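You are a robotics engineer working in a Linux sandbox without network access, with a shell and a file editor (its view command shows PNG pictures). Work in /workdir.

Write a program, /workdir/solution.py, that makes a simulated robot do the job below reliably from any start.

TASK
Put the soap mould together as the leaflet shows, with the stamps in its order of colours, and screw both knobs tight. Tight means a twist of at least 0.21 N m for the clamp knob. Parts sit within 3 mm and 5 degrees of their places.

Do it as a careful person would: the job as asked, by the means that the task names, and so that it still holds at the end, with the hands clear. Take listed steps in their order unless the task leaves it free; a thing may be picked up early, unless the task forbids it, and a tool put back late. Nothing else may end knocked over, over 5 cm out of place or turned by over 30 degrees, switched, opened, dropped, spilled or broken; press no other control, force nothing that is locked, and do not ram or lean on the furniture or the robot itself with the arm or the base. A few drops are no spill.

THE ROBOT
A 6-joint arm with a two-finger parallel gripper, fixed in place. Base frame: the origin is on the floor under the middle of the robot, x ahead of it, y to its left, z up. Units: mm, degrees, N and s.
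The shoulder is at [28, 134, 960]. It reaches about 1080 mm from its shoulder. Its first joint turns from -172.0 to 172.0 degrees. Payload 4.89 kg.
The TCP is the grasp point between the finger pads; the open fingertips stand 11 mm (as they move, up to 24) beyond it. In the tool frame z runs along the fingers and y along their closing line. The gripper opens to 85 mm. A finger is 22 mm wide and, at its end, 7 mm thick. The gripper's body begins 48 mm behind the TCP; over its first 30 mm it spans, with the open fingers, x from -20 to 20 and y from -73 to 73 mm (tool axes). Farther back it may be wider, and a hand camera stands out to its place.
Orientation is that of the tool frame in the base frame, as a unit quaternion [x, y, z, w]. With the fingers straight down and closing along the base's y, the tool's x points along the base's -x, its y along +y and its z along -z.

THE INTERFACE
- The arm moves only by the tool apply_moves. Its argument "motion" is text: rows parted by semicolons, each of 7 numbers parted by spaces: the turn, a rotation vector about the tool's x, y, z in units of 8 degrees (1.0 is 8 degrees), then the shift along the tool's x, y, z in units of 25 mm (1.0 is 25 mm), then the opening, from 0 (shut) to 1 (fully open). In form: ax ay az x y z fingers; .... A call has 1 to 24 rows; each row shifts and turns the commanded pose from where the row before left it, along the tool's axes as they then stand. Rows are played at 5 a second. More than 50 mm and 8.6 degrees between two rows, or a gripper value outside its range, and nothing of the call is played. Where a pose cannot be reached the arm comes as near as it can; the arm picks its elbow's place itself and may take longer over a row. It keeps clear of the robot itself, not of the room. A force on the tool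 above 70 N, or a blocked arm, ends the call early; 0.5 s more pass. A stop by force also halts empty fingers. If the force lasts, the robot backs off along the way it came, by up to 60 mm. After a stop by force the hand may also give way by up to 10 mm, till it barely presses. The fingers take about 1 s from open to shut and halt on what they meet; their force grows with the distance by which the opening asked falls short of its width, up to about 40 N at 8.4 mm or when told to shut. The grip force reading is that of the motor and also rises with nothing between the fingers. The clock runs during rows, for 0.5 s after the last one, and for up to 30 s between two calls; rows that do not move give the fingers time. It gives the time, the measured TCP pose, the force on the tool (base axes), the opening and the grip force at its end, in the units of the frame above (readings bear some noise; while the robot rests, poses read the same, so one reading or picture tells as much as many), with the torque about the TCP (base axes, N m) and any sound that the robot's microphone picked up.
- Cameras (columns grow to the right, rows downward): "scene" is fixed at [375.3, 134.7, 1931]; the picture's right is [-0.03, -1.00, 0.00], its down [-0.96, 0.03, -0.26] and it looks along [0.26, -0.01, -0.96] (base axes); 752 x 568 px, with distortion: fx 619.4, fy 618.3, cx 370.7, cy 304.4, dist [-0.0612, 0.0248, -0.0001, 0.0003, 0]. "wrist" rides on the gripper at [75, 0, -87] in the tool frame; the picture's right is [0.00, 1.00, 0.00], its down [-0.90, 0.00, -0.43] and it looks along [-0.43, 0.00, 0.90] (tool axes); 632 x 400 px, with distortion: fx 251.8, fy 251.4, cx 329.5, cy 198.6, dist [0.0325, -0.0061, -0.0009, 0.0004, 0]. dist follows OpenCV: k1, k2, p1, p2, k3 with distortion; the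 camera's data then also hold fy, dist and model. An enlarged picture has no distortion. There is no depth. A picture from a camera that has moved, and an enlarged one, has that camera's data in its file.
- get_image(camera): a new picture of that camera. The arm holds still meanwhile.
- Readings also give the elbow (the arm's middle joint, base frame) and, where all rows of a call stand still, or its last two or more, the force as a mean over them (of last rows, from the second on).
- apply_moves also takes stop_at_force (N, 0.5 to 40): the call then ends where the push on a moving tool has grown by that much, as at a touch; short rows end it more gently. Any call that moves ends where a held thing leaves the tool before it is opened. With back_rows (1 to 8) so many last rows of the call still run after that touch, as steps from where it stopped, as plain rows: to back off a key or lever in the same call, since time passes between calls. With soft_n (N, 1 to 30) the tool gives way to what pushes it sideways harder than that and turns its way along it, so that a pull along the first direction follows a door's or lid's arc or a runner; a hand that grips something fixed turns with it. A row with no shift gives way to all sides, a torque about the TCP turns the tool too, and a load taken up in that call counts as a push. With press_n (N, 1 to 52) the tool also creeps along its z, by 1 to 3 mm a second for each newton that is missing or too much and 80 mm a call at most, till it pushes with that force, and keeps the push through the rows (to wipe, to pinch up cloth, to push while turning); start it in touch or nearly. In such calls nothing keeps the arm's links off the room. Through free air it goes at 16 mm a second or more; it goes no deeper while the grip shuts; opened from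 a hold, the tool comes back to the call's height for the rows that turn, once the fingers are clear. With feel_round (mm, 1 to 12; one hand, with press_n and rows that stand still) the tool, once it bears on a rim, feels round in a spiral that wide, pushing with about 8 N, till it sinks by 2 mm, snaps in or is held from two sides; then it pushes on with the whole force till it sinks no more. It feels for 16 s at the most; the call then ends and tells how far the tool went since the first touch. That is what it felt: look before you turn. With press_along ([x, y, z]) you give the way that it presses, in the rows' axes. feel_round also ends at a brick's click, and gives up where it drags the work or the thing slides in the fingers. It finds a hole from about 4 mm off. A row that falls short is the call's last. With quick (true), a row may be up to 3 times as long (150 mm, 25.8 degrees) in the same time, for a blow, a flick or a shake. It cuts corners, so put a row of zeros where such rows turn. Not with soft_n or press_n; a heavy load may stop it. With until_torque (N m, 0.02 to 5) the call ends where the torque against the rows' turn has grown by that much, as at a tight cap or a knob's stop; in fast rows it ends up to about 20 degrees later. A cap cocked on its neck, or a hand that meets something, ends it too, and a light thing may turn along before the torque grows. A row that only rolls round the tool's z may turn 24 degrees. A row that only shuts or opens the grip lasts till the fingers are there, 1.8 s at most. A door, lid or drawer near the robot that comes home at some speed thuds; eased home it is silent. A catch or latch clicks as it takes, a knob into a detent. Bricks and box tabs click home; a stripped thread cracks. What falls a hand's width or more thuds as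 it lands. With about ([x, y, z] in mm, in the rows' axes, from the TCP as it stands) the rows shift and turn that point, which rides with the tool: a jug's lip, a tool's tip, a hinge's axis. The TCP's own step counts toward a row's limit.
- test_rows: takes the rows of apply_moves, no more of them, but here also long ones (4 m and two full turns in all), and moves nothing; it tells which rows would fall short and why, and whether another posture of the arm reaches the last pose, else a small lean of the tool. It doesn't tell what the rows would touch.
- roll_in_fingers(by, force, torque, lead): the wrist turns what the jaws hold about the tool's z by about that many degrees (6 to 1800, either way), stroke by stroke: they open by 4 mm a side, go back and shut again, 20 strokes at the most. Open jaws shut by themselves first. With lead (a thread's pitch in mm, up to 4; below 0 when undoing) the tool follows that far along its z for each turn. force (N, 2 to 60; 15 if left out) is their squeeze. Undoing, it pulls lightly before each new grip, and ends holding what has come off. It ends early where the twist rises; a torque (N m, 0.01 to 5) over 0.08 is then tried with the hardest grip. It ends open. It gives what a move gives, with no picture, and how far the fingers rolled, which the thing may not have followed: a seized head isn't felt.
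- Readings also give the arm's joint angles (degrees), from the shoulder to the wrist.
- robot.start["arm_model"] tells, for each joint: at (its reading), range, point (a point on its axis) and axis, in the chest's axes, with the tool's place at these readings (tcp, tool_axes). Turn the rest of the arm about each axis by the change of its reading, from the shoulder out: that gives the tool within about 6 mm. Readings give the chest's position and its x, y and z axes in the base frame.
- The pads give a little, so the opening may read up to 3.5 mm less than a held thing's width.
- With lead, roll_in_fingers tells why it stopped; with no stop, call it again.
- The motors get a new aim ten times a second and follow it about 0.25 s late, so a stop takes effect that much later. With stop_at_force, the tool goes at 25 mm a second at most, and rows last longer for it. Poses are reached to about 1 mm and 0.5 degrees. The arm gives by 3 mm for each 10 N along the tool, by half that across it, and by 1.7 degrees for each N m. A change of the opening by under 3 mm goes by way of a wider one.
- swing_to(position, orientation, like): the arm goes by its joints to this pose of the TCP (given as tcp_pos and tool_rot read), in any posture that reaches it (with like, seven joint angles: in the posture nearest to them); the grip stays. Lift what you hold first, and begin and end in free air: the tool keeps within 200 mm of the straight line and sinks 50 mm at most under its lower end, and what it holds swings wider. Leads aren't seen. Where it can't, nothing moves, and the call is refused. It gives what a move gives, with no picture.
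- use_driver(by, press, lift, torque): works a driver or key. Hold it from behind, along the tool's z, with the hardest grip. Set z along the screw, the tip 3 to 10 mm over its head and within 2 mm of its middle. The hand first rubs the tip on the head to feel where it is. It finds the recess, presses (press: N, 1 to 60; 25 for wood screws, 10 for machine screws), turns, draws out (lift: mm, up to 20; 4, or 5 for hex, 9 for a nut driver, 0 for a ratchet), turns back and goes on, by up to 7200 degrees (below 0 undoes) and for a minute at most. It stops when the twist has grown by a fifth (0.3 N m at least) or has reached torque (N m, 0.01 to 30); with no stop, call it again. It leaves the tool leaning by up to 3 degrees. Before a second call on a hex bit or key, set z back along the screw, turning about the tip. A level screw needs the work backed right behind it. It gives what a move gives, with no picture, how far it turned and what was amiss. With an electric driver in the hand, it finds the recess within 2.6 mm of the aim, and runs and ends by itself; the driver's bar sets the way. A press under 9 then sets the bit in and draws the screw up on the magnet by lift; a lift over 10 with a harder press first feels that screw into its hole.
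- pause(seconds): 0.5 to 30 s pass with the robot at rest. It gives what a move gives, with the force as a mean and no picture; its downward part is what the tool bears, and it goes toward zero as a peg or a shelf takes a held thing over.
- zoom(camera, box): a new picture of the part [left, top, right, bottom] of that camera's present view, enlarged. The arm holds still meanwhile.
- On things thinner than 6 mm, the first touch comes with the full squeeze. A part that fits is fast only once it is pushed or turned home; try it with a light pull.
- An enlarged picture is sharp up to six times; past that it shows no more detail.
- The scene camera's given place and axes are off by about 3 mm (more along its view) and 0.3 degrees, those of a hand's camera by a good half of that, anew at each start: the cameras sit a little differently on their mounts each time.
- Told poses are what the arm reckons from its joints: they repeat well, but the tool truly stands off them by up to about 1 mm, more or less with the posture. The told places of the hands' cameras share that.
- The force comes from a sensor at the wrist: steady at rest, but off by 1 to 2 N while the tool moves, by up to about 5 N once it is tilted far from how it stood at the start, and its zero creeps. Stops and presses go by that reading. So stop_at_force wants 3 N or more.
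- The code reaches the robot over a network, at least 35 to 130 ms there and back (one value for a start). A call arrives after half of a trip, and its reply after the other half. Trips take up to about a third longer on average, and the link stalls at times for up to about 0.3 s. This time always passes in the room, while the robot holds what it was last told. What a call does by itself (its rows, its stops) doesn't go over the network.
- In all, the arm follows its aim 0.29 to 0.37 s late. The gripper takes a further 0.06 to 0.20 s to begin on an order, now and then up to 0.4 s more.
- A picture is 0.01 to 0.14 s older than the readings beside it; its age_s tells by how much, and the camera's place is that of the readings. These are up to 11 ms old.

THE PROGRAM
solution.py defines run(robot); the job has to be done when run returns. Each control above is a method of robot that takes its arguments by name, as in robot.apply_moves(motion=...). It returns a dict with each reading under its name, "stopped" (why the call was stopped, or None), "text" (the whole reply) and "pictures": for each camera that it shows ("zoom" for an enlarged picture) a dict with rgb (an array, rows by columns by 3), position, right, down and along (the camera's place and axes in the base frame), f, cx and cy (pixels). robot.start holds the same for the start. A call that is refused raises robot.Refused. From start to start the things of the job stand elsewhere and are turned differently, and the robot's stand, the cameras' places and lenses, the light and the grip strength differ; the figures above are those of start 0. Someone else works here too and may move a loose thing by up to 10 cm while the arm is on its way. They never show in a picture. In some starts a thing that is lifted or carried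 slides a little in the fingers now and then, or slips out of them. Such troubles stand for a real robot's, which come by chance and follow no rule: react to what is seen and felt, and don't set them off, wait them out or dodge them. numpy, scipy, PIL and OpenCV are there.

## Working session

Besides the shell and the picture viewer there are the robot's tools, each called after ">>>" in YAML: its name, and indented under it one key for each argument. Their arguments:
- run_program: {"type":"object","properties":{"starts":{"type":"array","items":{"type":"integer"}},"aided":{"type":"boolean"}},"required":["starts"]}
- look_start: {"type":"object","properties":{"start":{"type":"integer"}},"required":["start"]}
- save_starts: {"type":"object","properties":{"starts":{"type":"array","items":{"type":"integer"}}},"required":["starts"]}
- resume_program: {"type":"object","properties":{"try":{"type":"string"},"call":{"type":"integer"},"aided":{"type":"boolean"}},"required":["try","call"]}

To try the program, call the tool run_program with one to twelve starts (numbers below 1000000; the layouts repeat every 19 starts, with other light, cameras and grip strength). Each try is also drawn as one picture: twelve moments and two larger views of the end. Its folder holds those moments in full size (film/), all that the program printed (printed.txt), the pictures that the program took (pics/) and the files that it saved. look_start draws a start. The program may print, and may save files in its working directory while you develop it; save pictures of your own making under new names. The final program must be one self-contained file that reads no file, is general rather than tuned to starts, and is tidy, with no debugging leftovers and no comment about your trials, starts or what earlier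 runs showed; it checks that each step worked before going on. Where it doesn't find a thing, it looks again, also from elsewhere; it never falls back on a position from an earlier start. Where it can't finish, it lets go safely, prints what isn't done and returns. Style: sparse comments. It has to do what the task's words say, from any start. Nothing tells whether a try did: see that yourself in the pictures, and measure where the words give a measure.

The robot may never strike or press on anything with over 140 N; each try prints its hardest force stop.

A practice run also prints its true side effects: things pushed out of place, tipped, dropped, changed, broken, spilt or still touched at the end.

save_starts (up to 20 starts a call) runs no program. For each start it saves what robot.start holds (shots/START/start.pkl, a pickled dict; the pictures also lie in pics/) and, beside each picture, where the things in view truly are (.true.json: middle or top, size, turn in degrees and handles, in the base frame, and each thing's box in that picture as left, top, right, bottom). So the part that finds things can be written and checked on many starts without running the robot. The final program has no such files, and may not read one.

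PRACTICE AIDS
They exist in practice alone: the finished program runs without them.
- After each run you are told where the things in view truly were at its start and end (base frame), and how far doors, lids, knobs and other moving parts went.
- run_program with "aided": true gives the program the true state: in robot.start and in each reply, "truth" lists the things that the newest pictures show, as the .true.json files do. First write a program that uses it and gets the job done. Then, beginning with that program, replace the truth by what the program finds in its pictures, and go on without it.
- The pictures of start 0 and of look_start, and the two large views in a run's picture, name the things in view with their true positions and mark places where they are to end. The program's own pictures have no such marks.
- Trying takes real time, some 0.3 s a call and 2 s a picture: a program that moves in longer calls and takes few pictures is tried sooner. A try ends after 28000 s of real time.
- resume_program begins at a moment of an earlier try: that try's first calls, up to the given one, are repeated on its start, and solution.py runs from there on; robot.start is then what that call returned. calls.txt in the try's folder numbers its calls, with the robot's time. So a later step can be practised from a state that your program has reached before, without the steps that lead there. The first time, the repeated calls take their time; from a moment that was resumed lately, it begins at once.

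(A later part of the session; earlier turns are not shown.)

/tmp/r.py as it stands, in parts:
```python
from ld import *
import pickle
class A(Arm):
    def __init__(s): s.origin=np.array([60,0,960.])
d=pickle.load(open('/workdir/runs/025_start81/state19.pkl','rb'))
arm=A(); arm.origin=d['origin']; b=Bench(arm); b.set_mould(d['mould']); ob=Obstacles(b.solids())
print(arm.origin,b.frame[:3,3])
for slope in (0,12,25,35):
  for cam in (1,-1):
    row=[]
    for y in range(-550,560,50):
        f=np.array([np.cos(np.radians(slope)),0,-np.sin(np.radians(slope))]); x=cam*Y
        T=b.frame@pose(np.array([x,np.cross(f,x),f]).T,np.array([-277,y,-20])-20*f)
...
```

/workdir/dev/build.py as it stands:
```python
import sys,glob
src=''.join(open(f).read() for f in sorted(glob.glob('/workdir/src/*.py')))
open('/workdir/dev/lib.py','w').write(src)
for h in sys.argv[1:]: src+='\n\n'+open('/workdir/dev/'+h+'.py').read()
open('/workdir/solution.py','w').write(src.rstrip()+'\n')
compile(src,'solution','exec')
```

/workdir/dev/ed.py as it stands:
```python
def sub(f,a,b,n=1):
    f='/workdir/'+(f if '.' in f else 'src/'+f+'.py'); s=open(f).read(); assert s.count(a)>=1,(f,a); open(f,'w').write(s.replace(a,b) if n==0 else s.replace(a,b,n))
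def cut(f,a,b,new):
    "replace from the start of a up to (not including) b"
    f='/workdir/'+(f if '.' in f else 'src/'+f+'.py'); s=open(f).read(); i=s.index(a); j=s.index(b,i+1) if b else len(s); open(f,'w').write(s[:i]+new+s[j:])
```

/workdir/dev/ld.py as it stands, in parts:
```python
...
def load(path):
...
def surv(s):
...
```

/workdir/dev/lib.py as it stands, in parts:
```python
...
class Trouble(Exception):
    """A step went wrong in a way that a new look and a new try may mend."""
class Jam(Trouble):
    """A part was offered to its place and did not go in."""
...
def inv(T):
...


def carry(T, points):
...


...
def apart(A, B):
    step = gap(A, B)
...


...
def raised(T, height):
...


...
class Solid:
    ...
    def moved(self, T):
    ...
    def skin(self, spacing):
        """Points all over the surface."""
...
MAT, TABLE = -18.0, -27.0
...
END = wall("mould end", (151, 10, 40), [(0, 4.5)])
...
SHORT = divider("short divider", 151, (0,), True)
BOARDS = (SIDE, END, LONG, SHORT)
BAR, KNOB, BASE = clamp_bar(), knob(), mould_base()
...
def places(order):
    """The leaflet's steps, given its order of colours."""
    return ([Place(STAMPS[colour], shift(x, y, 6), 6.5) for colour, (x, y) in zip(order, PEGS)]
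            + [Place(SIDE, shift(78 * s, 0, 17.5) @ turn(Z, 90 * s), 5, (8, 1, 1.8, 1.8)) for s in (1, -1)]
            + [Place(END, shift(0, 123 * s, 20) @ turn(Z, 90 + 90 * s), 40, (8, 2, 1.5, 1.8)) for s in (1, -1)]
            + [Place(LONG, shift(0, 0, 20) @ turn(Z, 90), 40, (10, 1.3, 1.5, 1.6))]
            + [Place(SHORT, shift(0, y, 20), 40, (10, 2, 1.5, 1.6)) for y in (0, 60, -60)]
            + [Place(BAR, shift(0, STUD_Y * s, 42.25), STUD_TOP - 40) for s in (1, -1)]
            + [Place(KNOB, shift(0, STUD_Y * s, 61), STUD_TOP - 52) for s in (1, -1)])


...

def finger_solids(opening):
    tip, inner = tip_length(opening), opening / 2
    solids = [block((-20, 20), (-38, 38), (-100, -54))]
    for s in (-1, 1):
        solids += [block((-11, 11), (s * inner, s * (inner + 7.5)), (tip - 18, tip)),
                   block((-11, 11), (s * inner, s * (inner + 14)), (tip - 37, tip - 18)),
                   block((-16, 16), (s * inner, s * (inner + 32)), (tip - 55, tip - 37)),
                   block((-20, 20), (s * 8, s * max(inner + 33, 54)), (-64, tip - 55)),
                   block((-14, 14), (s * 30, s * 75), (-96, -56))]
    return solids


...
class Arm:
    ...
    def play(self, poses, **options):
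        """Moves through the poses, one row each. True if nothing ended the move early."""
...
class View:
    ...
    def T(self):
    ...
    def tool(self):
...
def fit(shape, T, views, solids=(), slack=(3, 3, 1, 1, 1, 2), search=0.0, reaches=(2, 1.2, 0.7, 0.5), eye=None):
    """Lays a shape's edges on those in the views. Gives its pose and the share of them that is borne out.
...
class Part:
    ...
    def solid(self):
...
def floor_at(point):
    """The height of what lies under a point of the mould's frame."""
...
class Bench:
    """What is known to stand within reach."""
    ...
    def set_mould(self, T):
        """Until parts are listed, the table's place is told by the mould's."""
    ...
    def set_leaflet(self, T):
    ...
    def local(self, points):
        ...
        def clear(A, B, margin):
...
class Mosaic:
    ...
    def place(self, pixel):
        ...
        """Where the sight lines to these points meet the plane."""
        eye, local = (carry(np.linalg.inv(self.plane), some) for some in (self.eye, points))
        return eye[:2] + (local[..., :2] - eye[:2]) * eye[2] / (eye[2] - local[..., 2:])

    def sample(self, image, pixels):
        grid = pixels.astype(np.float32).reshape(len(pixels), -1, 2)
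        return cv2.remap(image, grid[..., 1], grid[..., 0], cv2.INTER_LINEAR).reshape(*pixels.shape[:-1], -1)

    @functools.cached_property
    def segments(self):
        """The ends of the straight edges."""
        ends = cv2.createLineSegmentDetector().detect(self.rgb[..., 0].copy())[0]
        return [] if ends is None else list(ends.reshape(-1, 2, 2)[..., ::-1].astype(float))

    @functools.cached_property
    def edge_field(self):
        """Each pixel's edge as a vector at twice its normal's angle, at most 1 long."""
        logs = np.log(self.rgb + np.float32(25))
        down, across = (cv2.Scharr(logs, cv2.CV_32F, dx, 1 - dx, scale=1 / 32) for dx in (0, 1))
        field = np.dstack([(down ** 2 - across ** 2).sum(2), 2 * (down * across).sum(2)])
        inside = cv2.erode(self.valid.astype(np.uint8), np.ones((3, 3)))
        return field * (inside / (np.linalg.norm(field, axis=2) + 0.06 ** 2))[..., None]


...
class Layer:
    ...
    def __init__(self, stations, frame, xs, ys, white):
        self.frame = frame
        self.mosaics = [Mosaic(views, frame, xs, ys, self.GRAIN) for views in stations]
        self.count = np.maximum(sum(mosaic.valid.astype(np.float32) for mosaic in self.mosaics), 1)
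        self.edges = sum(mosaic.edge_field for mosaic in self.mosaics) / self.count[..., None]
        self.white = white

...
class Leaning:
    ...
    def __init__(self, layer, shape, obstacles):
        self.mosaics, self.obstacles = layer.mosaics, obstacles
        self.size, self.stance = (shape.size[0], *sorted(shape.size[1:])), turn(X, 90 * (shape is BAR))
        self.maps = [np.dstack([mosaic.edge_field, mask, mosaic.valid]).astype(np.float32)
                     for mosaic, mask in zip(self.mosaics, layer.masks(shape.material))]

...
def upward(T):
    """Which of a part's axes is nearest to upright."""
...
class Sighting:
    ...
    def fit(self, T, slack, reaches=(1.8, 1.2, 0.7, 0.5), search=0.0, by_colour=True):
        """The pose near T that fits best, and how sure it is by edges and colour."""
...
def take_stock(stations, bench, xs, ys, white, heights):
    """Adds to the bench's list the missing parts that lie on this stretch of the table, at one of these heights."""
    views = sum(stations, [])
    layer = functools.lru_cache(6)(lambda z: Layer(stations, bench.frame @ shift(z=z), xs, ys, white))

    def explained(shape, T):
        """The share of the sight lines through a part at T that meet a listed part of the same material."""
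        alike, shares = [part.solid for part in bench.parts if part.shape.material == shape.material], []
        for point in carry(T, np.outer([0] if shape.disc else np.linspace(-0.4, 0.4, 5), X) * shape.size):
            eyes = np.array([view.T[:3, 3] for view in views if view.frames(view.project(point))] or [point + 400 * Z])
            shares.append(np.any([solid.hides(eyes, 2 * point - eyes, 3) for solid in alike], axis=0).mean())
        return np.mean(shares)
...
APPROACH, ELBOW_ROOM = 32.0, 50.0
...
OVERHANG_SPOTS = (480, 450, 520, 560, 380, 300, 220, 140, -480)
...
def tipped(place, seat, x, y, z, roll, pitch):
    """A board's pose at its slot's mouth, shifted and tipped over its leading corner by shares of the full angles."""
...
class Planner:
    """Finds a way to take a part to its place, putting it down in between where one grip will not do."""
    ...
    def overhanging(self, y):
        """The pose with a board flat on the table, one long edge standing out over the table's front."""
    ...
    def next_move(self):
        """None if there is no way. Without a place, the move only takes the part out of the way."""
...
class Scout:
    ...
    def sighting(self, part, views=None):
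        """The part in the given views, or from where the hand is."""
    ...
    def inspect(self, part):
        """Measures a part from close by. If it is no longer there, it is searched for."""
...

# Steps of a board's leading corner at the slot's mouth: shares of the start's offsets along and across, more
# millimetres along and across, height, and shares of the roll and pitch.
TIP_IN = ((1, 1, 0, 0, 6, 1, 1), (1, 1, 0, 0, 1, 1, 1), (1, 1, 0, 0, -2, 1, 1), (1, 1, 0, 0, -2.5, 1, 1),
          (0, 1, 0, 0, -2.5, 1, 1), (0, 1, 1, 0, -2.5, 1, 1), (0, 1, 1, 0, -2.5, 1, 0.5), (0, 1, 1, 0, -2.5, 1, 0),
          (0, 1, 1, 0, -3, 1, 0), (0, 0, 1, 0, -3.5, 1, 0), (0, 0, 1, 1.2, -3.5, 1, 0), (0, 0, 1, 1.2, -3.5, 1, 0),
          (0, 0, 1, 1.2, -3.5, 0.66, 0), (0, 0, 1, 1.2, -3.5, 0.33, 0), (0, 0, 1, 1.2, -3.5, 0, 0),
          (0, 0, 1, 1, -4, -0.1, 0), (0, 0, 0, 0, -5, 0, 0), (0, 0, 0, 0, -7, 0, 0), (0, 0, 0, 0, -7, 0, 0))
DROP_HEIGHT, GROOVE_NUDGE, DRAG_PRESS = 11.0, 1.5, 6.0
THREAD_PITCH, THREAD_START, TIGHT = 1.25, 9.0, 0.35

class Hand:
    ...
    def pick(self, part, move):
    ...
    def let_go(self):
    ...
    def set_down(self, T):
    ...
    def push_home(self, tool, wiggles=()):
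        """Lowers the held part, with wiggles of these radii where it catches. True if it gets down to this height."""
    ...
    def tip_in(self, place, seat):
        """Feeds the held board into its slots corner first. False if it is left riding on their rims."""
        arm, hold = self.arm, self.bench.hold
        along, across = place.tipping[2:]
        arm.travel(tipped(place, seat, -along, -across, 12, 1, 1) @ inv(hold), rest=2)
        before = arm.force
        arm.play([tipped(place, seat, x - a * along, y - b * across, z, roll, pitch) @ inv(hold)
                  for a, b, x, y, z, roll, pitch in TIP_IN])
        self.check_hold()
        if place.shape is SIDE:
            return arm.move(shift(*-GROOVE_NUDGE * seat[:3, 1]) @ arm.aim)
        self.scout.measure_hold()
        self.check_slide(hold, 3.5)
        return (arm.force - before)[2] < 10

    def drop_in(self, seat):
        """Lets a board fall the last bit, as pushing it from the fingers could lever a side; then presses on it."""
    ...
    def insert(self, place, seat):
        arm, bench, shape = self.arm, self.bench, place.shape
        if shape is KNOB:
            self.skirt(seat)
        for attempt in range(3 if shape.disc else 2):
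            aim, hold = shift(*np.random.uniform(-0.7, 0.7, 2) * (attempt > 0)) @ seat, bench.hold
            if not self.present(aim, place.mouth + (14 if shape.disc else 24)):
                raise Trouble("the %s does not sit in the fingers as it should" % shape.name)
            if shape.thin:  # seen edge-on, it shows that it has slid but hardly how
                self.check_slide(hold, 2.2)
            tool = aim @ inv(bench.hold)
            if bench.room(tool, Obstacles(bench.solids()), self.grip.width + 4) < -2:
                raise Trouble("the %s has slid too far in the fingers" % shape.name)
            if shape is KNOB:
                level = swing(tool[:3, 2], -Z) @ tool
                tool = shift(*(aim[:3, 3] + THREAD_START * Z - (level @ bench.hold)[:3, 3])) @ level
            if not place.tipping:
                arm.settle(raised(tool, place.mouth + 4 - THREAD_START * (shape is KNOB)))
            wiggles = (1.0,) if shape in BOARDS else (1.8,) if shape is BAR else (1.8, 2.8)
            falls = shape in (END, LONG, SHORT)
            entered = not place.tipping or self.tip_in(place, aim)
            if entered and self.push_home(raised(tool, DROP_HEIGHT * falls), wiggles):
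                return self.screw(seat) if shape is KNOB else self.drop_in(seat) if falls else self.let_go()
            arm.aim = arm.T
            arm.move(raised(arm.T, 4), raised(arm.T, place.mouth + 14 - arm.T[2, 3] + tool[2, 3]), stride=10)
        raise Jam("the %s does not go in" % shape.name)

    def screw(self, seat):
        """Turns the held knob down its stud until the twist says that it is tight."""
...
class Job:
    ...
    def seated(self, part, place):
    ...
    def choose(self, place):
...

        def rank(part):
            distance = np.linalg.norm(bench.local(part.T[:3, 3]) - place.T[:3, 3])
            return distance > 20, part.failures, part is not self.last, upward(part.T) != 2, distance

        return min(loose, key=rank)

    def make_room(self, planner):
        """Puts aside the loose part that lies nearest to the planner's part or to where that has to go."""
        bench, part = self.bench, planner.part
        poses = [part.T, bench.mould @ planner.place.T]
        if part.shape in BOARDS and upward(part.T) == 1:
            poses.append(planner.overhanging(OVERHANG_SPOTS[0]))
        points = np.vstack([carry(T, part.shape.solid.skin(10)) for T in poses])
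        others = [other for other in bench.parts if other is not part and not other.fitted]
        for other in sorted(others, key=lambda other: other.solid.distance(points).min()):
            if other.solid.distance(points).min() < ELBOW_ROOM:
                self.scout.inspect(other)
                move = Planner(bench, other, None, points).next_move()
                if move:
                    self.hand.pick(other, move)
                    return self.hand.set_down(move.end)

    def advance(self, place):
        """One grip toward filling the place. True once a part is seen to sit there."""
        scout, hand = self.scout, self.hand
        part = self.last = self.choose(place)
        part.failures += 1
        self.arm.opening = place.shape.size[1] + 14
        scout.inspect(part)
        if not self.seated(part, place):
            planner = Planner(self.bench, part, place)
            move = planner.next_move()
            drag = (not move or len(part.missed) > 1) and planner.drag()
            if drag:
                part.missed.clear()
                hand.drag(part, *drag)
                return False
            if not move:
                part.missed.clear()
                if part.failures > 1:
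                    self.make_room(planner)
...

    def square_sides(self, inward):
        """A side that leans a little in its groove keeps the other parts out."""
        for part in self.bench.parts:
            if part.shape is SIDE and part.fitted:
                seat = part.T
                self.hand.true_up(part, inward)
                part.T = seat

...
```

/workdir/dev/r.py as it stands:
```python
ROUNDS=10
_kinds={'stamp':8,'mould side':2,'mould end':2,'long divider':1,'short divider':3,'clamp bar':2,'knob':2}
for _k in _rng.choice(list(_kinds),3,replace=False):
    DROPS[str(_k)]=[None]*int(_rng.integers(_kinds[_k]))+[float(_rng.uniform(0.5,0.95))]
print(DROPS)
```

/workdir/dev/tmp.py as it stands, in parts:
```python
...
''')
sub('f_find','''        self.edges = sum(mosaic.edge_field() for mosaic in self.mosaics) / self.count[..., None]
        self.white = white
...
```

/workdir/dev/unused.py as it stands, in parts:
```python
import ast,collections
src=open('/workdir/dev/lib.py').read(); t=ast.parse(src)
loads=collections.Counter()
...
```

```bash
cd /workdir && grep -n -A14 "left the tool" runs/038_start241/log.txt | cut -c1-190 | head -50
```

```text
96: 357  489.4      apply_moves {'stopped': 'stopped in row 8: the held thing left the tool; the commanded pose is now the measured one'} F [-0.3, 0.4, 1.0] w 0.0 29.7 z 853.0
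97: 357  492.7 TROUBLE the move ended early: stopped in row 8: the held thing left the tool; the commanded pose is now the measured one
98- 374  502.1   stock#53 mould side [-200.9   -0.1  -11.5   90.    -0.    90. ] 0.95
99- 374  502.1   stock#54 mould side [-79.   -3.    5.1 169.3  -0.5  90.1] 0.38
100- 374  502.1   stock#55 mould side [-94.5   5.4   4.6 178.8  -0.9  90.2] 0.37
101- 374  502.1   stock#56 mould side [-84.2  12.4  22.6   5.8   0.1 -89.9] 0.28
102- 380  515.8   inspect#57 mould side [-201.1   -0.   -11.1   90.3    0.    90. ] [ 0.1  0.4 -0.1] 0.97
103- 380  515.8   plan stage c12.8 play 14 tool [-201.    -0.     6.7  179.7   -0.   -90. ] -> [-269.5  480.    -3.2  180.     0.   -90. ]
104- 384  529.9   pick#58 [ 0.2 -0.2 -0.1 -0.  -0.   0.1] 0.97
105- 392  539.5   hold#59 [-0.3  0.1  0.1  0.  -0.3 -0.1] 0.96 w 44.8 
106- 395  545.3   hold#60 [-0.   0.   0.  -0.1  0.  -0. ] 0.96 w 44.8 
107- 397  548.0      apply_moves {'stopped': "stopped in row 8: the force on the tool changed by as much as was asked; the commanded pose now lies on the row's line, as far along as the tool
108- 405  558.0   inspect#61 mould side [-269.5  479.3  -20.3   89.8   -0.1  -90.1] [ 0.5  0.1 -0.2] 0.98
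109- 405  558.0   plan stage c11.6 play 14 tool [-302.5  479.3  -20.2   90.2    0.1   89.9] -> [ -80.   560.    28.5 -180.     0.  -180. ]
110- 410  569.6   pick#62 [-0.1 -0.1 -0.  -0.   0.   0. ] 0.92
111- 420  584.9   shut mould side [-0.5 -0.7 -0.2  0.4  0.2  0.1] F [ 0.9 -0.4  4.4] M [0.06, 0.59, 0.04]
--
162: 588  825.4      apply_moves {'stopped': 'stopped in row 13: the held thing left the tool; the commanded pose is now the measured one'} F [1.5, -0.8, 1.4] w 0.0 30.1 z 902.9
163- 588  829.8 DROP short divider 0.6748354559330236 [-40.5 230.9 108.8   0.7   0.2   0. ]
164- 604  836.9   stock#91 short divider [-56.  315.8  -3.6  89.9  -0.2   3.1] 0.98
165- 604  836.9   stock#92 short divider [-10.3  39.   54.1   2.5   0.9 -89.7] 0.67
166- 604  836.9   stock#93 short divider [ -56.   315.8   -3.6  -89.9    0.2 -176.9] 0.98
167- 604  836.9   stock#94 short divider [-11.4  76.8  57.6  -2.7   1.3  89.8] 0.53
168- 608  848.5   inspect#95 short divider [-59.7 379.8   2.8  -0.1   0.1   0. ] [ 0.4 -0.4  0.3] 0.96
169- 608  848.5   plan final c3.1 play 14 tool [ -43.6  379.8   31.1 -179.9   -0.1 -180. ] -> [  16.1    0.    48.3 -180.    -0.2 -180. ]
170- 611  852.8   pick#96 [ 0.1 -0.1 -0.1  0.   0.2 -0. ] 0.80
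171- 622  865.8   hold#97 [-0.1  0.1 -0.2 -0.1 -0.  -0. ] 0.93 w 4.0 
172- 625  870.8   hold#98 [ 0.  -0.1  0.   0.1 -0.   0. ] 0.88 w 4.0 
173- 629  877.7   hold#99 [-0.  -0.1  0.   0.2  0.   0. ] 0.89 w 4.0 
174- 629  877.7   tip True F [0.1 1.6 1.4] M [-0.04, 0.02, -0.02]
175- 630  881.4   push True [ 0.4  0.1 -2.2] F [0.2 0.  1.4] w 4.0
176- 635  886.3      apply_moves {'stopped': "stopped in row 5: the force on the tool changed by as much as was asked; the commanded pose now lies on the row's line, as far along as the tool
```

```bash
cd /workdir && cat > /tmp/e.py <<'EOF'
import sys; sys.path.insert(0,'/workdir/dev')
from ed import *
# --- C
cut('h_job','TIP_IN = (','DROP_HEIGHT,','''TIP_IN = ((1, 1, 0, 0, 6, 1, 1), (1, 1, 0, 0, 1, 1, 1), (1, 1, 0, 0, -2, 1, 1), (1, 1, 0, 0, -2.5, 1, 1),
          (0, 1, 0, 0, -2.5, 1, 1), (0, 1, 1, 0, -2.5, 1, 1), (0, 1, 1, 0, -2.5, 1, 0.5), (0, 1, 1, 0, -2.5, 1, 0),
          (0, 1, 1, 0, -3, 1, 0), (0, 0, 1, 0, -3.5, 1, 0), (0, 0, 1, 1, -3.5, 1, 0), (0, 0, 1, 1, -3.5, 1, 0),
          (0, 0, 1, 1, -3.5, 0.66, 0), (0, 0, 1, 1, -3.5, 0.33, 0), (0, 0, 1, 1, -3.5, 0, 0),
          (0, 0, 1, 0.85, -4, -0.1, 0), (0, 0, 0, 0, -5, 0, 0), (0, 0, 0, 0, -7, 0, 0), (0, 0, 0, 0, -7, 0, 0))
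''')
EOF
grep -n "tipping" src/*.py
```

```text
src/b_kit.py:148:    A board goes in corner first: tipping holds its roll and pitch and how far short of the slot's corner it starts.
src/b_kit.py:151:    def __init__(self, shape, T, mouth, tipping=None):
src/b_kit.py:152:        self.shape, self.T, self.mouth, self.tipping = shape, T, mouth, tipping
src/g_plan.py:87:    tip = turn(Y, pitch * place.tipping[1]) @ turn(X, -roll * place.tipping[0])
src/g_plan.py:140:            if place.tipping:
src/h_job.py:307:        along, across = place.tipping[2:]
src/h_job.py:349:            if not place.tipping:
src/h_job.py:353:            entered = not place.tipping or self.tip_in(place, aim)
```

```bash
cd /workdir && cat > /tmp/e.py <<'EOF'
import sys; sys.path.insert(0,'/workdir/dev')
from ed import *
# --- C
sub('b_kit',"""    A board goes in corner first: tipping holds its roll and pitch and how far short of the slot's corner it starts.
""","""    A board goes in corner first. tipping holds its roll and pitch, how far short of the slot's corner it starts,
    along and across, and how far it is pushed against the slot's end.
""")
sub('b_kit','(8, 1, 1.8, 1.8)','(8, 1, 1.8, 1.8, 1)')
sub('b_kit','(8, 2, 1.5, 1.8)','(8, 2, 1.2, 1.8, 0.7)')
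sub('b_kit','(10, 1.3, 1.5, 1.6)','(10, 1.3, 1.5, 1.6, 1)')
sub('b_kit','(10, 2, 1.5, 1.6)','(10, 2, 1.2, 1.6, 0.7)')
sub('h_job',"""# Steps of a board's leading corner at the slot's mouth: shares of the start's offsets along and across, more
# millimetres along and across, height, and shares of the roll and pitch.""","""# Steps of a board's leading corner at the slot's mouth: shares of the start's offsets along and across and of the
# push along, millimetres across and up, and shares of the roll and pitch.""")
sub('h_job','along, across = place.tipping[2:]','along, across, push = place.tipping[2:]')
sub('h_job',"""        arm.play([tipped(place, seat, x - a * along, y - b * across, z, roll, pitch) @ inv(hold)
                  for a, b, x, y, z, roll, pitch in TIP_IN])""","""        arm.play([tipped(place, seat, c * push - a * along, y - b * across, z, roll, pitch) @ inv(hold)
                  for a, b, c, y, z, roll, pitch in TIP_IN])""")
# --- A
cut('h_job','            entered = not place.tipping or self.tip_in(place, aim)','        raise Jam("the %s does not go in"','''            entered, before = not place.tipping or self.tip_in(place, aim), arm.force
            home = entered and self.push_home(raised(tool, DROP_HEIGHT * falls), wiggles)
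            wedged = falls and abs((arm.force - before) @ seat[:3, 0]) > WEDGING
            if home and not wedged:
                return self.screw(seat) if shape is KNOB else self.drop_in(seat) if falls else self.let_go()
            arm.aim = arm.T
            arm.move(raised(arm.T, 4), raised(arm.T, place.mouth + 14 - arm.T[2, 3] + tool[2, 3]), stride=10)
            if wedged:
                break
''')
sub('h_job','DROP_HEIGHT, GROOVE_NUDGE, DRAG_PRESS = 11.0, 1.5, 6.0','''DROP_HEIGHT, GROOVE_NUDGE, DRAG_PRESS = 11.0, 1.5, 6.0
WEDGING = 2.3  # the force along a board that tells that its end has missed the slot''')
# --- B, J
cut('h_job','        def rank(part):','    def square_sides(self, inward):','''        def rank(part):
            spot = bench.local(part.T[:3, 3])
            distance = np.linalg.norm(spot - place.T[:3, 3])
            return (distance > 20, floor_at(spot) < 0, part.failures, part is not self.last, upward(part.T) != 2,
                    distance)

        return min(loose, key=rank)

    def clear_away(self, part, poses, margin):
        """Puts aside the loose part that lies nearest to this one in these poses. False if none is moved."""
        bench = self.bench
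        points = np.vstack([carry(T, part.shape.solid.skin(5)) for T in poses])
        others = [other for other in bench.parts if other is not part and not other.fitted]
        for other in sorted(others, key=lambda other: other.solid.distance(points).min()):
            if other.solid.distance(points).min() < margin:
                self.scout.inspect(other)
                move = Planner(bench, other, None, points).next_move()
                if move:
                    self.hand.pick(other, move)
                    self.hand.set_down(move.end)
                    return True
        return False

    def bring(self, part, place):
        """One grip toward filling the place with this part. True if it has been put in."""
        hand, seat = self.hand, self.bench.mould @ place.T
        if self.clear_away(part, [raised(seat, height) for height in range(0, 90, 15)], 1):
            return False
        planner = Planner(self.bench, part, place)
        move = planner.next_move()
        drag = (not move or len(part.missed) > 1) and planner.drag()
        if drag or not move:
            part.missed.clear()
            flat = part.shape in BOARDS and upward(part.T) == 1
            if drag:
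                hand.drag(part, *drag)
            elif part.failures < 2 or not self.clear_away(
                    part, [part.T, seat] + [planner.overhanging(OVERHANG_SPOTS[0])] * flat, ELBOW_ROOM):
                raise Trouble("there is no room to grip a %s" % part.shape.name)
            return False
        stuck = part.shape in (END, SHORT) and apart(part.T, seat)[0] < 20
        part.missed.append(move.start @ inv(move.grip.hold))
        hand.pick(part, move)
        part.missed.clear()
        if not move.final:
            hand.set_down(move.end)
            part.failures -= 1
            return False
        if stuck:
            raise Jam("the %s was stuck between the sides" % part.shape.name)
        hand.insert(place, move.end)
        return True

    def advance(self, place):
        """True once a part is seen to sit in the place."""
        part = self.last = self.choose(place)
        part.failures += 1
        self.arm.opening = place.shape.size[1] + 14
        self.scout.inspect(part)
        if not self.seated(part, place):
            if not self.bring(part, place):
                return False
            part.T, sureness = self.scout.sighting(part).fit(part.T, (1.2, 1.2, 1.2, 1.5, 1.5, 1.5))
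            if sureness < 0.7 or not self.seated(part, place):
                return False
        part.T, part.fitted = self.bench.mould @ place.T, True
        return True

''')
EOF
python /tmp/e.py && python dev/build.py log && awk 'length>120' src/*.py; python dev/unused.py; (./py dev/t4.py 19 20 21 22 23 24 25 26 27 > /tmp/t4a.txt 2>&1 &) ; ./py dev/t4.py 28 29 30 31 32 33 34 35 36 37 > /tmp/t4b.txt 2>&1; cat /tmp/t4a.txt /tmp/t4b.txt
```

```text
def run
Still running in the background as job /tmp/bash_jobs.1000/4bd581c1f5a6 (pid 5308).
```

```bash
cat /tmp/bash_jobs.1000/4bd581c1f5a6/stdout | cut -c1-220; cd /workdir; ./py dev/t32.py | head -20
```

```text
def run
19 114 s missing [] bias [-2.38  2.95 -0.53] []
20 99 s missing [] bias [ 0.06  0.13 -0.71] []
21 103 s missing [] bias [-1.61  0.47 -0.72] []
22 112 s missing [] bias [-1.05  0.46 -0.87] []
23 96 s missing [] bias [-0.27 -1.13  0.18] []
24 87 s missing [] bias [0.74 0.11 0.67] []
25 87 s missing [] bias [ 0.67  0.66 -1.85] []
26 92 s missing [] bias [ 2.5  -0.53 -0.38] []
27 111 s missing [] bias [-1.35 -1.43  0.73] [('star stamp', [-0.2, 0.7, 1.3], 3, 0)]
28 100 s missing [] bias [0.49 1.84 1.42] []
29 101 s missing [] bias [ 0.32 -0.83 -0.81] []
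30 103 s missing [] bias [ 1.79  0.57 -0.32] []
31 102 s missing [] bias [-0.79  1.81 -2.13] [('star stamp', [-0.0, -0.5, -2.0], 1, 0)]
32 90 s missing [] bias [-1.26 -0.72 -0.21] []
33 135 s missing [] bias [-0.5  -0.21  1.16] [('ring stamp', [-1.0, 1.5, 4.0], 9, 0)]
34 86 s missing [] bias [ 1.88  1.33 -1.52] []
35 86 s missing [] bias [ 0.38 -1.44 -1.22] []
36 108 s missing [] bias [ 2.45 -1.06  0.11] []
37 89 s missing [] bias [ 0.16 -1.11 -0.3 ] [('star stamp', [-1.2, -0.5, 0.0], 25, 29)]
038_start232 9 PUSH FALSE [-0.3 -0.3  5.8] [ 0.5 -0.4  1.6]
038_start237 15 PUSH FALSE [0.4 0.1 2.4] [-1.7  0.4 10. ]
038_start240 14 PUSH FALSE [0.7 0.2 6.4] [ 0.3 -0.6  0.9]
038_start241 15 PUSH FALSE [ 0.2 -0.4  2.2] [-1.6 -0.2 12.4]
123
038_start232 10 tip [ 0.5 -0.4 -0.3] off [-0.1  0.2 -1.2] dF [0.6 0.3 2.9] drop 11.1
038_start237 13 tip [0.2 0.2 0.2] off [-0.9  0.9 -1.4] dF [-3.1 -1.   3.4] drop 7.2
038_start237 14 tip [-0.3 -0.1  0.9] off [ 1.5 -0.2 -1.4] dF [3.  0.7 0.9] drop 4.8
038_start237 14 tip [ 0.3  0.  -0.2] off [-1.2 -0.3 -1.9] dF [-3.8  0.   2.3] drop 7.2
038_start237 14 tip [ 0.1  0.3 -0.3] off [ 1.4 -0.3 -1.1] dF [3.9 0.5 2.9] drop 4.0
038_start237 15 tip [0.3 0.5 0.7] off [0.1 0.6 1.1] dF [-1.2 -0.6  7.1] drop 10.0
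038_start240 14 tip [ 0.5 -0.8 -0.5] off [-0.3 -0.5 -0.9] dF [-3.9 -0.9  2.9] drop 7.2
ends 42 [0.04, 0.09, -2.34, 0.21, 0.03, 0.04] [0.39, 0.37, 0.42, 0.46, 0.59, 0.89]
long 20 [0.08, 0.16, -2.53, 0.22, 0.01, 0.14] [0.39, 0.31, 0.46, 0.47, 0.35, 0.31]
shorts 54 [0.15, 0.2, -2.39, 0.0, -0.3, 0.01] [0.33, 0.26, 0.41, 0.44, 0.74, 0.44]
```

```bash
cd /workdir && sed -i 's/ROUNDS=10/ROUNDS=14/' dev/r.py && python dev/build.py log fast drop r
cat dev/fast.py; ls runs | grep 038
```

```text
def _screw(self, seat):
    knob = self.bench.held
    self.arm.read(self.robot.roll_in_fingers(by=90, force=25, torque=TIGHT, lead=THREAD_PITCH))
    self.let_go(); knob.T = pose(seat[:3, :3], (*seat[:2, 3], knob.T[2, 3])); knob.tight = True
Hand.screw = _screw
_seated = Job.seated
Job.seated = lambda job, part, place: part.tight and np.hypot(*(part.T - job.bench.mould @ place.T)[:2, 3]) < 2.4 if part.shape is KNOB else _seated(job, part, place)
038_start229
038_start230
038_start232
038_start234
038_start235
038_start237
038_start238
038_start240
038_start241
038_start242
038_start244
038_start246
```

>>> run_program:
  starts: [229,230,232,234,235,237,238,240,241,242,244,246]

```text
start 229: the program ran to its end; ended at 1569 s after 956 calls; force stops 0; side effects: none; picture: runs/039_start229/film.png
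truly, at the start (base frame, mm): mould side middle [517.0, 325.0, 771.0], turned -90.0 degrees; mould end middle [605.0, 540.0, 769.0], turned 0.0 degrees; clamp bar middle [665.0, -25.0, 759.0], turned -90.0 degrees; mould side middle [465.0, 325.0, 771.0], turned -90.0 degrees; mould end middle [605.0, 584.0, 769.0], turned 0.0 degrees; clamp bar middle [643.0, -177.0, 755.0], turned -154.0 degrees; long divider middle [605.0, 627.0, 769.0], turned 0.0 degrees; short divider middle [605.0, 666.0, 769.0], turned 0.0 degrees; short divider middle [605.0, 705.0, 769.0], turned 0.0 degrees; short divider middle [605.0, 744.0, 769.0], turned 0.0 degrees; flower stamp middle [840.0, -156.0, 746.0], turned -116.0 degrees; star stamp middle [442.0, 108.0, 755.0], turned 147.0 degrees; ring stamp middle [426.0, -60.0, 755.0], turned -179.0 degrees; pearl stamp middle [620.0, 99.0, 755.0], turned -97.0 degrees; ring stamp middle [430.0, 2.0, 755.0], turned 123.0 degrees; pearl stamp middle [413.0, 283.0, 751.0], turned 115.0 degrees
truly, at the end (base frame, mm): mould side middle [743.0, 325.0, 784.0], turned 90.0 degrees; mould end middle [666.0, 448.0, 787.0], turned 180.0 degrees; clamp bar middle [666.0, 463.0, 809.0], turned -90.0 degrees; mould side middle [588.0, 325.0, 784.0], turned -90.0 degrees; mould end middle [665.0, 202.0, 787.0], turned 0.0 degrees; clamp bar middle [666.0, 186.0, 809.0], turned -90.0 degrees; long divider middle [665.0, 325.0, 787.0], turned 90.0 degrees; short divider middle [666.0, 325.0, 787.0], turned 0.0 degrees; short divider middle [666.0, 385.0, 787.0], turned 0.0 degrees; short divider middle [665.0, 265.0, 787.0], turned 180.0 degrees; flower stamp middle [703.0, 415.0, 773.0], turned -101.0 degrees; star stamp middle [629.0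, 235.0, 773.0], turned 162.0 degrees; ring stamp middle [629.0, 414.0, 773.0], turned -119.0 degrees; pearl stamp middle [702.0, 234.0, 773.0], turned -82.0 degrees; ring stamp middle [703.0, 294.0, 773.0], turned 153.0 degrees; pearl stamp middle [629.0, 355.0, 773.0], turned 101.0 degrees
{'stamp': [None, None, None, None, None, None, 0.8481170196674157], 'mould side': [None, 0.5204030279348842], 'long divider': [0.7357649700562681]}
Trying again: a pink stamp is not where it was.
Trying again: a pink stamp is not where it was.
Trying again: dropped on purpose.
Trying again: dropped on purpose.
Trying again: dropped on purpose.
Trying again: the move ended early: stopped in row 8: the held thing left the tool; the commanded pose is now the measured one.
The mould is together and both knobs are tight.

start 230: the simulator could not run this start; take another

start 232: the simulator could not run this start; take another

start 234: the simulator could not run this start; take another

start 235: the simulator could not run this start; take another

start 237: the simulator could not run this start; take another

start 238: the simulator could not run this start; take another

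start 240: the simulator could not run this start; take another

start 241: the simulator could not run this start; take another

start 242: the simulator could not run this start; take another

start 244: the program ran to its end; ended at 1542 s after 951 calls; force stops 0; side effects: none; picture: runs/039_start244/film.png
truly, at the start (base frame, mm): mould side middle [517.0, 275.0, 771.0], turned -90.0 degrees; mould end middle [733.0, 803.0, 760.0], turned -1.0 degrees; clamp bar middle [665.0, -75.0, 759.0], turned -90.0 degrees; mould side middle [452.0, 79.0, 771.0], turned -90.0 degrees; mould end middle [605.0, 534.0, 769.0], turned 0.0 degrees; clamp bar middle [636.0, -168.0, 755.0], turned -71.0 degrees; long divider middle [605.0, 577.0, 769.0], turned 0.0 degrees; short divider middle [605.0, 616.0, 769.0], turned 0.0 degrees; short divider middle [605.0, 655.0, 769.0], turned 0.0 degrees; short divider middle [605.0, 694.0, 769.0], turned 0.0 degrees; flower stamp middle [640.0, -9.0, 755.0], turned -90.0 degrees; star stamp middle [408.0, 23.0, 746.0], turned 80.0 degrees; ring stamp middle [565.0, -9.0, 755.0], turned -90.0 degrees; pearl stamp middle [495.0, -5.0, 755.0], turned -7.0 degrees; ring stamp middle [640.0, 57.0, 755.0], turned -90.0 degrees; pearl stamp middle [468.0, 281.0, 755.0], turned -85.0 degrees
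truly, at the end (base frame, mm): mould side middle [743.0, 275.0, 784.0], turned 90.0 degrees; mould end middle [665.0, 398.0, 787.0], turned 180.0 degrees; clamp bar middle [666.0, 415.0, 809.0], turned -90.0 degrees; mould side middle [587.0, 275.0, 784.0], turned -90.0 degrees; mould end middle [665.0, 152.0, 787.0], turned 0.0 degrees; clamp bar middle [666.0, 136.0, 809.0], turned -90.0 degrees; long divider middle [665.0, 276.0, 787.0], turned 90.0 degrees; short divider middle [665.0, 275.0, 787.0], turned 0.0 degrees; short divider middle [665.0, 335.0, 787.0], turned 0.0 degrees; short divider middle [665.0, 216.0, 787.0], turned 0.0 degrees; flower stamp middle [702.0, 365.0, 773.0], turned -76.0 degrees; star stamp middle [628.0, 185.0, 773.0], turned 81.0 degrees; ring stamp middle [628.0, 365.0, 773.0], turned -60.0 degrees; pearl stamp middle [628.0, 305.0, 773.0], turned -42.0 degrees; ring stamp middle [702.0, 245.0, 773.0], turned -90.0 degrees; pearl stamp middle [702.0, 185.0, 773.0], turned -100.0 degrees
{'stamp': [None, None, None, None, None, 0.8895320339271402], 'clamp bar': [None, 0.6438941193439833], 'mould end': [0.744546053788669]}
Trying again: dropped on purpose.
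Trying again: dropped on purpose.
Trying again: the mould end has slid in the fingers.
Trying again: the mould end does not go in.
Trying again: dropped on purpose.
The mould is together and both knobs are tight.

start 246: the simulator could not run this start; take another
```

```bash
cd /workdir; df -h /workdir /tmp | cat; free -m; du -sh runs pics shots dev; ls runs | grep 039; ls -la runs/039_start230 2>/dev/null | head; ps aux --sort=-%mem | head -5 | cut -c1-160
```

```text
Filesystem      Size  Used Avail Use% Mounted on
/dev/vda        252G   15G   67G  19% /
/dev/vda        252G   15G   67G  19% /
               total        used        free      shared  buff/cache   available
Mem:            3984         399        3413          13         430        3585
Swap:              0           0           0
14G	runs
4.0K	pics
56M	shots
9.0M	dev
039_start229
039_start230
039_start232
039_start234
039_start235
039_start237
039_start238
039_start240
039_start241
039_start242
039_start244
039_start246
total 144
drwxr-xr-x   4 agent agent   4096 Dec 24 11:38 .
drwxr-xr-x 141 agent agent   4096 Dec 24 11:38 ..
drwxr-xr-x   2 agent agent   4096 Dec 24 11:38 .link
-rw-r--r--   1 agent agent    196 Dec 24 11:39 log.txt
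drwxr-xr-x   2 agent agent   4096 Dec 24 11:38 pics
-rw-r--r--   1 agent agent    126 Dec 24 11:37 printed.txt
-rw-r--r--   1 agent agent 119472 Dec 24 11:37 solution.py
USER       PID %CPU %MEM    VSZ   RSS TTY      STAT START   TIME COMMAND
root         1  0.7  0.3  68044 15200 ?        S<Ll Dec23   7:51 /process_api --firecracker-init --addr 0.0.0.0:2024 --max-ws-buffer-size 32768 --block-local-co
agent    13264  0.0  0.1   7112  4228 ?        R    12:26   0:00 ps aux --sort=-%mem
agent    13266  0.0  0.0   7696  3376 ?        S    12:26   0:00 cut -c1-160
```

```bash
cd /workdir && for d in runs/039_*; do echo "$d: $(wc -l < $d/log.txt) lines, pics $(ls $d/pics | wc -l), last write $(stat -c %y $d/log.txt | cut -c12-19) | $(tail -1 $d/log.txt | cut -c1-110)"; done; cat runs/039_start230/printed.txt | cut -c1-200; cat runs/039_start230/log.txt
```

```text
runs/039_start229: 264 lines, pics 714, last write 12:24:55 |  955 1564.7   advance#154 [ 0.2 -0.2  1.6  0.5 -0.   0.3] 0.85
runs/039_start230: 2 lines, pics 92, last write 11:39:03 |   57   38.3 cal [714.9 275.4 764.8] [-0.0, 0.16, 0.0] 0.03 [-0.21, 1.4, 2.42, -0.2, 0.03, -0.11]
runs/039_start232: 2 lines, pics 92, last write 11:36:50 |   57   39.0 cal [715.3 274.8 766.6] [0.02, 0.04, -0.0] 0.01 [-0.03, -0.51, -2.99, 0.04, -0.09, -0.08]
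runs/039_start234: 2 lines, pics 92, last write 11:38:43 |   57   36.5 cal [616.  325.2 766.3] [0.05, 0.02, -0.0] 0.0 [-0.71, -1.91, -1.81, -0.01, 0.04, -0.21]
runs/039_start235: 2 lines, pics 92, last write 11:38:39 |   57   37.1 cal [765.4 275.1 766.2] [0.02, 0.02, -0.0] 0.0 [0.87, 0.79, 2.46, -0.07, -0.06, 0.06]
runs/039_start237: 2 lines, pics 92, last write 11:37:14 |   57   37.4 cal [665.8 324.8 766.3] [0.04, -0.03, 0.0] -0.03 [-0.1, 0.66, -1.19, -0.14, -0.14, 0.12]
runs/039_start238: 2 lines, pics 92, last write 11:39:42 |   57   36.8 cal [615.4 124.8 766.6] [-0.0, 0.01, 0.0] -0.02 [-0.41, -3.09, 1.48, -0.03, -0.05, -0.08]
runs/039_start240: 2 lines, pics 92, last write 11:39:50 |   57   40.4 cal [665.4 175.5 766.6] [0.03, -0.02, 0.0] 0.0 [0.43, -1.94, 2.88, 0.06, -0.02, 0.01]
runs/039_start241: 2 lines, pics 92, last write 11:37:12 |   57   37.7 cal [664.4 174.6 765.4] [-0.04, 0.18, 0.0] -0.01 [2.13, 1.69, 2.53, 0.22, 0.17, -0.12]
runs/039_start242: 2 lines, pics 92, last write 11:37:14 |   57   36.5 cal [815.9 223.6 766.5] [-0.01, 0.02, 0.0] -0.15 [-1.21, 1.77, -0.93, -0.17, 0.15, 0.09]
runs/039_start244: 262 lines, pics 676, last write 12:24:23 |  950 1538.1   advance#147 [-0.1  0.1  1.4  0.4 -0.1 -0.2] 0.84
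runs/039_start246: 2 lines, pics 92, last write 11:38:28 |   57   35.0 cal [765.1 175.1 766.4] [0.01, 0.04, -0.0] 0.01 [0.47, -1.16, 0.09, -0.02, 0.03, 0.17]
{'stamp': [None, None, 0.8987313028729196], 'clamp bar': [None, 0.5493739003750363], 'mould end': [None, 0.5153550338955399]}
  24   18.9 cal [714.9 275.3 764.7] [0.05, 0.19, -0.0] 0.02 [-0.43, 1.51, 2.5, -0.17, 0.07, -0.07]
  57   38.3 cal [714.9 275.4 764.8] [-0.0, 0.16, 0.0] 0.03 [-0.21, 1.4, 2.42, -0.2, 0.03, -0.11]
```

```bash
cd /workdir && (dmesg 2>&1 | grep -i "out of memory\|killed" | tail -12 | cut -c1-200); cat dev/mem.py; cat dev/ld.py
```

```text
import sys,runpy,resource
sys.argv=sys.argv[1:]
runpy.run_path(sys.argv[0],run_name='__main__')
print('maxrss MB',resource.getrusage(resource.RUSAGE_SELF).ru_maxrss//1024)
import sys,pickle,cv2,numpy as np,json,glob,time
sys.path.insert(0,'/workdir/dev')
from lib import *
import vw
np.set_printoptions(precision=2,suppress=True,linewidth=170)
class FakeEye:
    def __init__(s,bias=None): s.error=np.eye(4); s.bias=np.eye(4) if bias is None else bias
def mkview(d,eye):
    v=View.__new__(View); v.eye=eye; v.opening=d['opening']; v.rgb=cv2.imdecode(d['rgb'],1); v.told=d['told']; v.f=d['f']; v.centre=d['centre']; v.levels={}
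    return v
def load(path):
    o=pickle.load(open(path,'rb')); eye=FakeEye()
    return o,eye,[(t,[mkview(d,eye) for d in ds]) for t,ds in o['sets']]
def draw(view,items,solids=(),k=2):
    im=cv2.resize(view.rgb,None,fx=k,fy=k,interpolation=cv2.INTER_CUBIC)
    for shape,T in items:
        for tr in traces_of(shape,T,[view],solids):
            for u in view.project(carry(T,tr.edges[:,:3])):
                cv2.circle(im,tuple(np.round((u*k+(k-1)/2)*16).astype(int)),16,(255,0,255),-1,cv2.LINE_AA,4)
    return im
def p6(T): return np.r_[T[:3,3],Rotation.from_matrix(T[:3,:3]).as_euler('xyz',degrees=True)]
def surv(s):
    o,eye,sets=load(glob.glob('/workdir/runs/01[78]_start%d/survey.pkl'%s)[0]); o['M'],eye.error=pickle.load(open('/workdir/dev/cal.pkl','rb'))[s]
    o['F']=shift(*o['M'][:3,3])@turn(Z,bearing(o['M'][:3,0]))
    return o,{k:[v for t,v in sets if t==k] for k in ('cal','leaflet','survey')}
```

```bash
cd /workdir && cp dev/lib.py /tmp/lib_new.py && mkdir -p /tmp/old && cp dev/ld.py dev/t4.py dev/vw.py dev/mem.py /tmp/old/ && cat src_ctx10/*.py > /tmp/old/lib.py && sed -i "s#sys.path.insert(0,'/workdir/dev')#sys.path.insert(0,'/tmp/old')#" /tmp/old/ld.py && sed -i "/stock%d/d" /tmp/old/t4.py && cat py; (PYTHONPATH=/tmp/old OMP_NUM_THREADS=1 python /tmp/old/mem.py /tmp/old/t4.py 21 > /tmp/m_old.txt 2>&1 &); ./py dev/mem.py dev/t4.py 21; sleep 5; cat /tmp/m_old.txt
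```

```text
#!/bin/bash
PYTHONPATH=$PYTHONPATH:/workdir/dev OMP_NUM_THREADS=1 OPENBLAS_NUM_THREADS=1 exec python "$@"
21 87 s missing [] bias [-1.61  0.47 -0.72] []
maxrss MB 378
Traceback (most recent call last):
  File "/tmp/old/mem.py", line 3, in <module>
    runpy.run_path(sys.argv[0],run_name='__main__')
    ~~~~~~~~~~~~~~^^^^^^^^^^^^^^^^^^^^^^^^^^^^^^^^^
  File "/tmp/old/t4.py", line 1, in <module>
    from ld import *
  File "/tmp/old/ld.py", line 1, in <module>
    import sys,pickle,cv2,numpy as np,json,glob,time
ModuleNotFoundError: No module named 'cv2'
```

```bash
cd /workdir && cat > /tmp/e.py <<'EOF'
import sys; sys.path.insert(0,'/workdir/dev')
from ed import *
sub('f_find','''    @functools.cached_property
    def edge_field(self):''','''    def edge_field(self):''')
sub('f_find','mosaic.edge_field for','mosaic.edge_field() for')
sub('f_find','[mosaic.edge_field, mask,','[mosaic.edge_field(), mask,')
sub('f_find','functools.lru_cache(6)(lambda z','functools.lru_cache(4)(lambda z')
EOF
python /tmp/e.py && python dev/build.py log && cat > dev/t36.py <<'EOF'
from ld import *
import resource,cProfile,pstats,lib
W=pickle.load(open('dev/leaf.pkl','rb'))
for s in map(int,sys.argv[1:]):
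    o,d=surv(s); b=Bench(None); b.set_mould(o['M']); b.set_leaflet(W[s][0])
    pr=cProfile.Profile(); pr.enable()
    take_stock(d["survey"],b,(-290,330),(-665,665),W[s][1],(MAT,TABLE)); pr.disable()
    st=pstats.Stats(pr).stats
    print(s,{k[2]:(v[0],round(v[3],1)) for k,v in sorted(st.items(),key=lambda kv:-kv[1][3]) if 'lib.py' in k[0] and v[3]>1.5},resource.getrusage(resource.RUSAGE_SELF).ru_maxrss//1024,'MB')
EOF
(./py dev/t36.py 21 > /tmp/a.txt &) ; ./py dev/t36.py 22; sleep 10; cat /tmp/a.txt
```

```text
22 {'fit': (679, 48.6), 'level_hints': (10, 50.6), 'locate': (71, 41.3), 'best': (104, 41.3), '<genexpr>': (98, 2.1), 'rectangles': (20, 38.2), 'scan': (20122, 25.5), 'lines': (14, 21.4), 'shows': (18433, 18.7), 'traces_of': (1135, 14.9), '<lambda>': (120, 2.2), '__init__': (84, 7.4), 'colour_match': (490, 10.2), 'project': (253335, 9.2), 'entry': (208804, 8.6), 'hides': (200100, 8.5), 'explained': (1406, 7.8), 'tally': (843, 6.2), 'finger_solids': (18769, 5.7), 'block': (206459, 5.3), 'slopes': (15362, 5.1), 'pose': (913051, 4.9), 'T': (343497, 4.5), 'slide': (292, 4.4), 'mount': (364618, 4.0), 'edge_field': (84, 3.9), 'share': (25, 3.7), 'masks': (25, 3.6), 'inv': (329378, 3.3), 'looks_like': (640, 3.2), 'cross_edges': (164, 3.0), 'match': (18460, 2.7), 'frames': (207481, 2.5), 'carry': (362332, 2.4), 'distance': (114689, 2.3), 'gap': (9747, 2.3), 'slots_shown': (120, 2.2), 'segments': (84, 2.1), 'shift': (210973, 1.9)} 236 MB
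21 {'level_hints': (10, 56.5), 'fit': (496, 37.9), 'rectangles': (20, 44.1), 'locate': (60, 32.2), 'best': (82, 32.2), '<genexpr>': (10494, 1.6), 'lines': (14, 25.6), 'scan': (15453, 20.1), 'shows': (16491, 17.6), 'traces_of': (872, 12.7), '<lambda>': (120, 2.4), '__init__': (84, 7.5), 'colour_match': (470, 10.4), 'project': (270272, 9.6), 'explained': (1822, 9.4), 'entry': (189130, 8.0), 'hides': (180091, 7.9), 'finger_solids': (16827, 5.4), 'tally': (656, 5.1), 'pose': (906514, 5.1), 'block': (185097, 5.0), 'T': (353888, 4.7), 'slopes': (11664, 4.1), 'mount': (373067, 4.1), 'edge_field': (84, 3.8), 'share': (25, 3.7), 'masks': (25, 3.6), 'inv': (336319, 3.5), 'cross_edges': (160, 3.2), 'slide': (216, 3.2), 'looks_like': (620, 3.1), 'frames': (234075, 2.7), 'slots_shown': (120, 2.4), 'gap': (10712, 2.3), 'carry': (359008, 2.3), 'match': (14190, 2.2), 'segments': (84, 2.1), 'distance': (99452, 2.1), 'shift': (189221, 1.9), 'apart': (8884, 1.7)} 235 MB
```

```bash
cd /workdir && cat > /tmp/e.py <<'EOF'
import sys; sys.path.insert(0,'/workdir/dev')
from ed import *
sub('f_find','functools.lru_cache(4)(lambda z','functools.lru_cache(6)(lambda z')
sub('c_arm','def finger_solids(opening):','@functools.lru_cache(64)\ndef finger_solids(opening):')
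EOF
python /tmp/e.py && python dev/build.py log && (./py dev/mem.py dev/t4.py 21 > /tmp/a.txt &) ; ./py dev/mem.py dev/t34.py 230 | tail -2; sleep 45; cat /tmp/a.txt
rm -rf runs/039_start{230,232,234,235,237,238,240,241,242,246}/pics; python dev/build.py log fast drop r
```

```text
added [('long divider', array([-22., 185.,  23., -89.,  18.,  45.]))] 17 s
maxrss MB 237
```

```bash
sleep 15; cat /tmp/a.txt
```

```text
(no output)
```

```bash
sleep 10; cat /tmp/a.txt; ps aux | grep t4.py | head -3 | cut -c1-150; cd /workdir; ./py dev/mem.py dev/t4.py 21
```

```text
21 84 s missing [] bias [-1.61  0.47 -0.72] []
maxrss MB 262
agent    13574  0.0  0.0   4320  2684 ?        S    12:34   0:00 grep t4.py
21 76 s missing [] bias [-1.61  0.47 -0.72] []
maxrss MB 260
```

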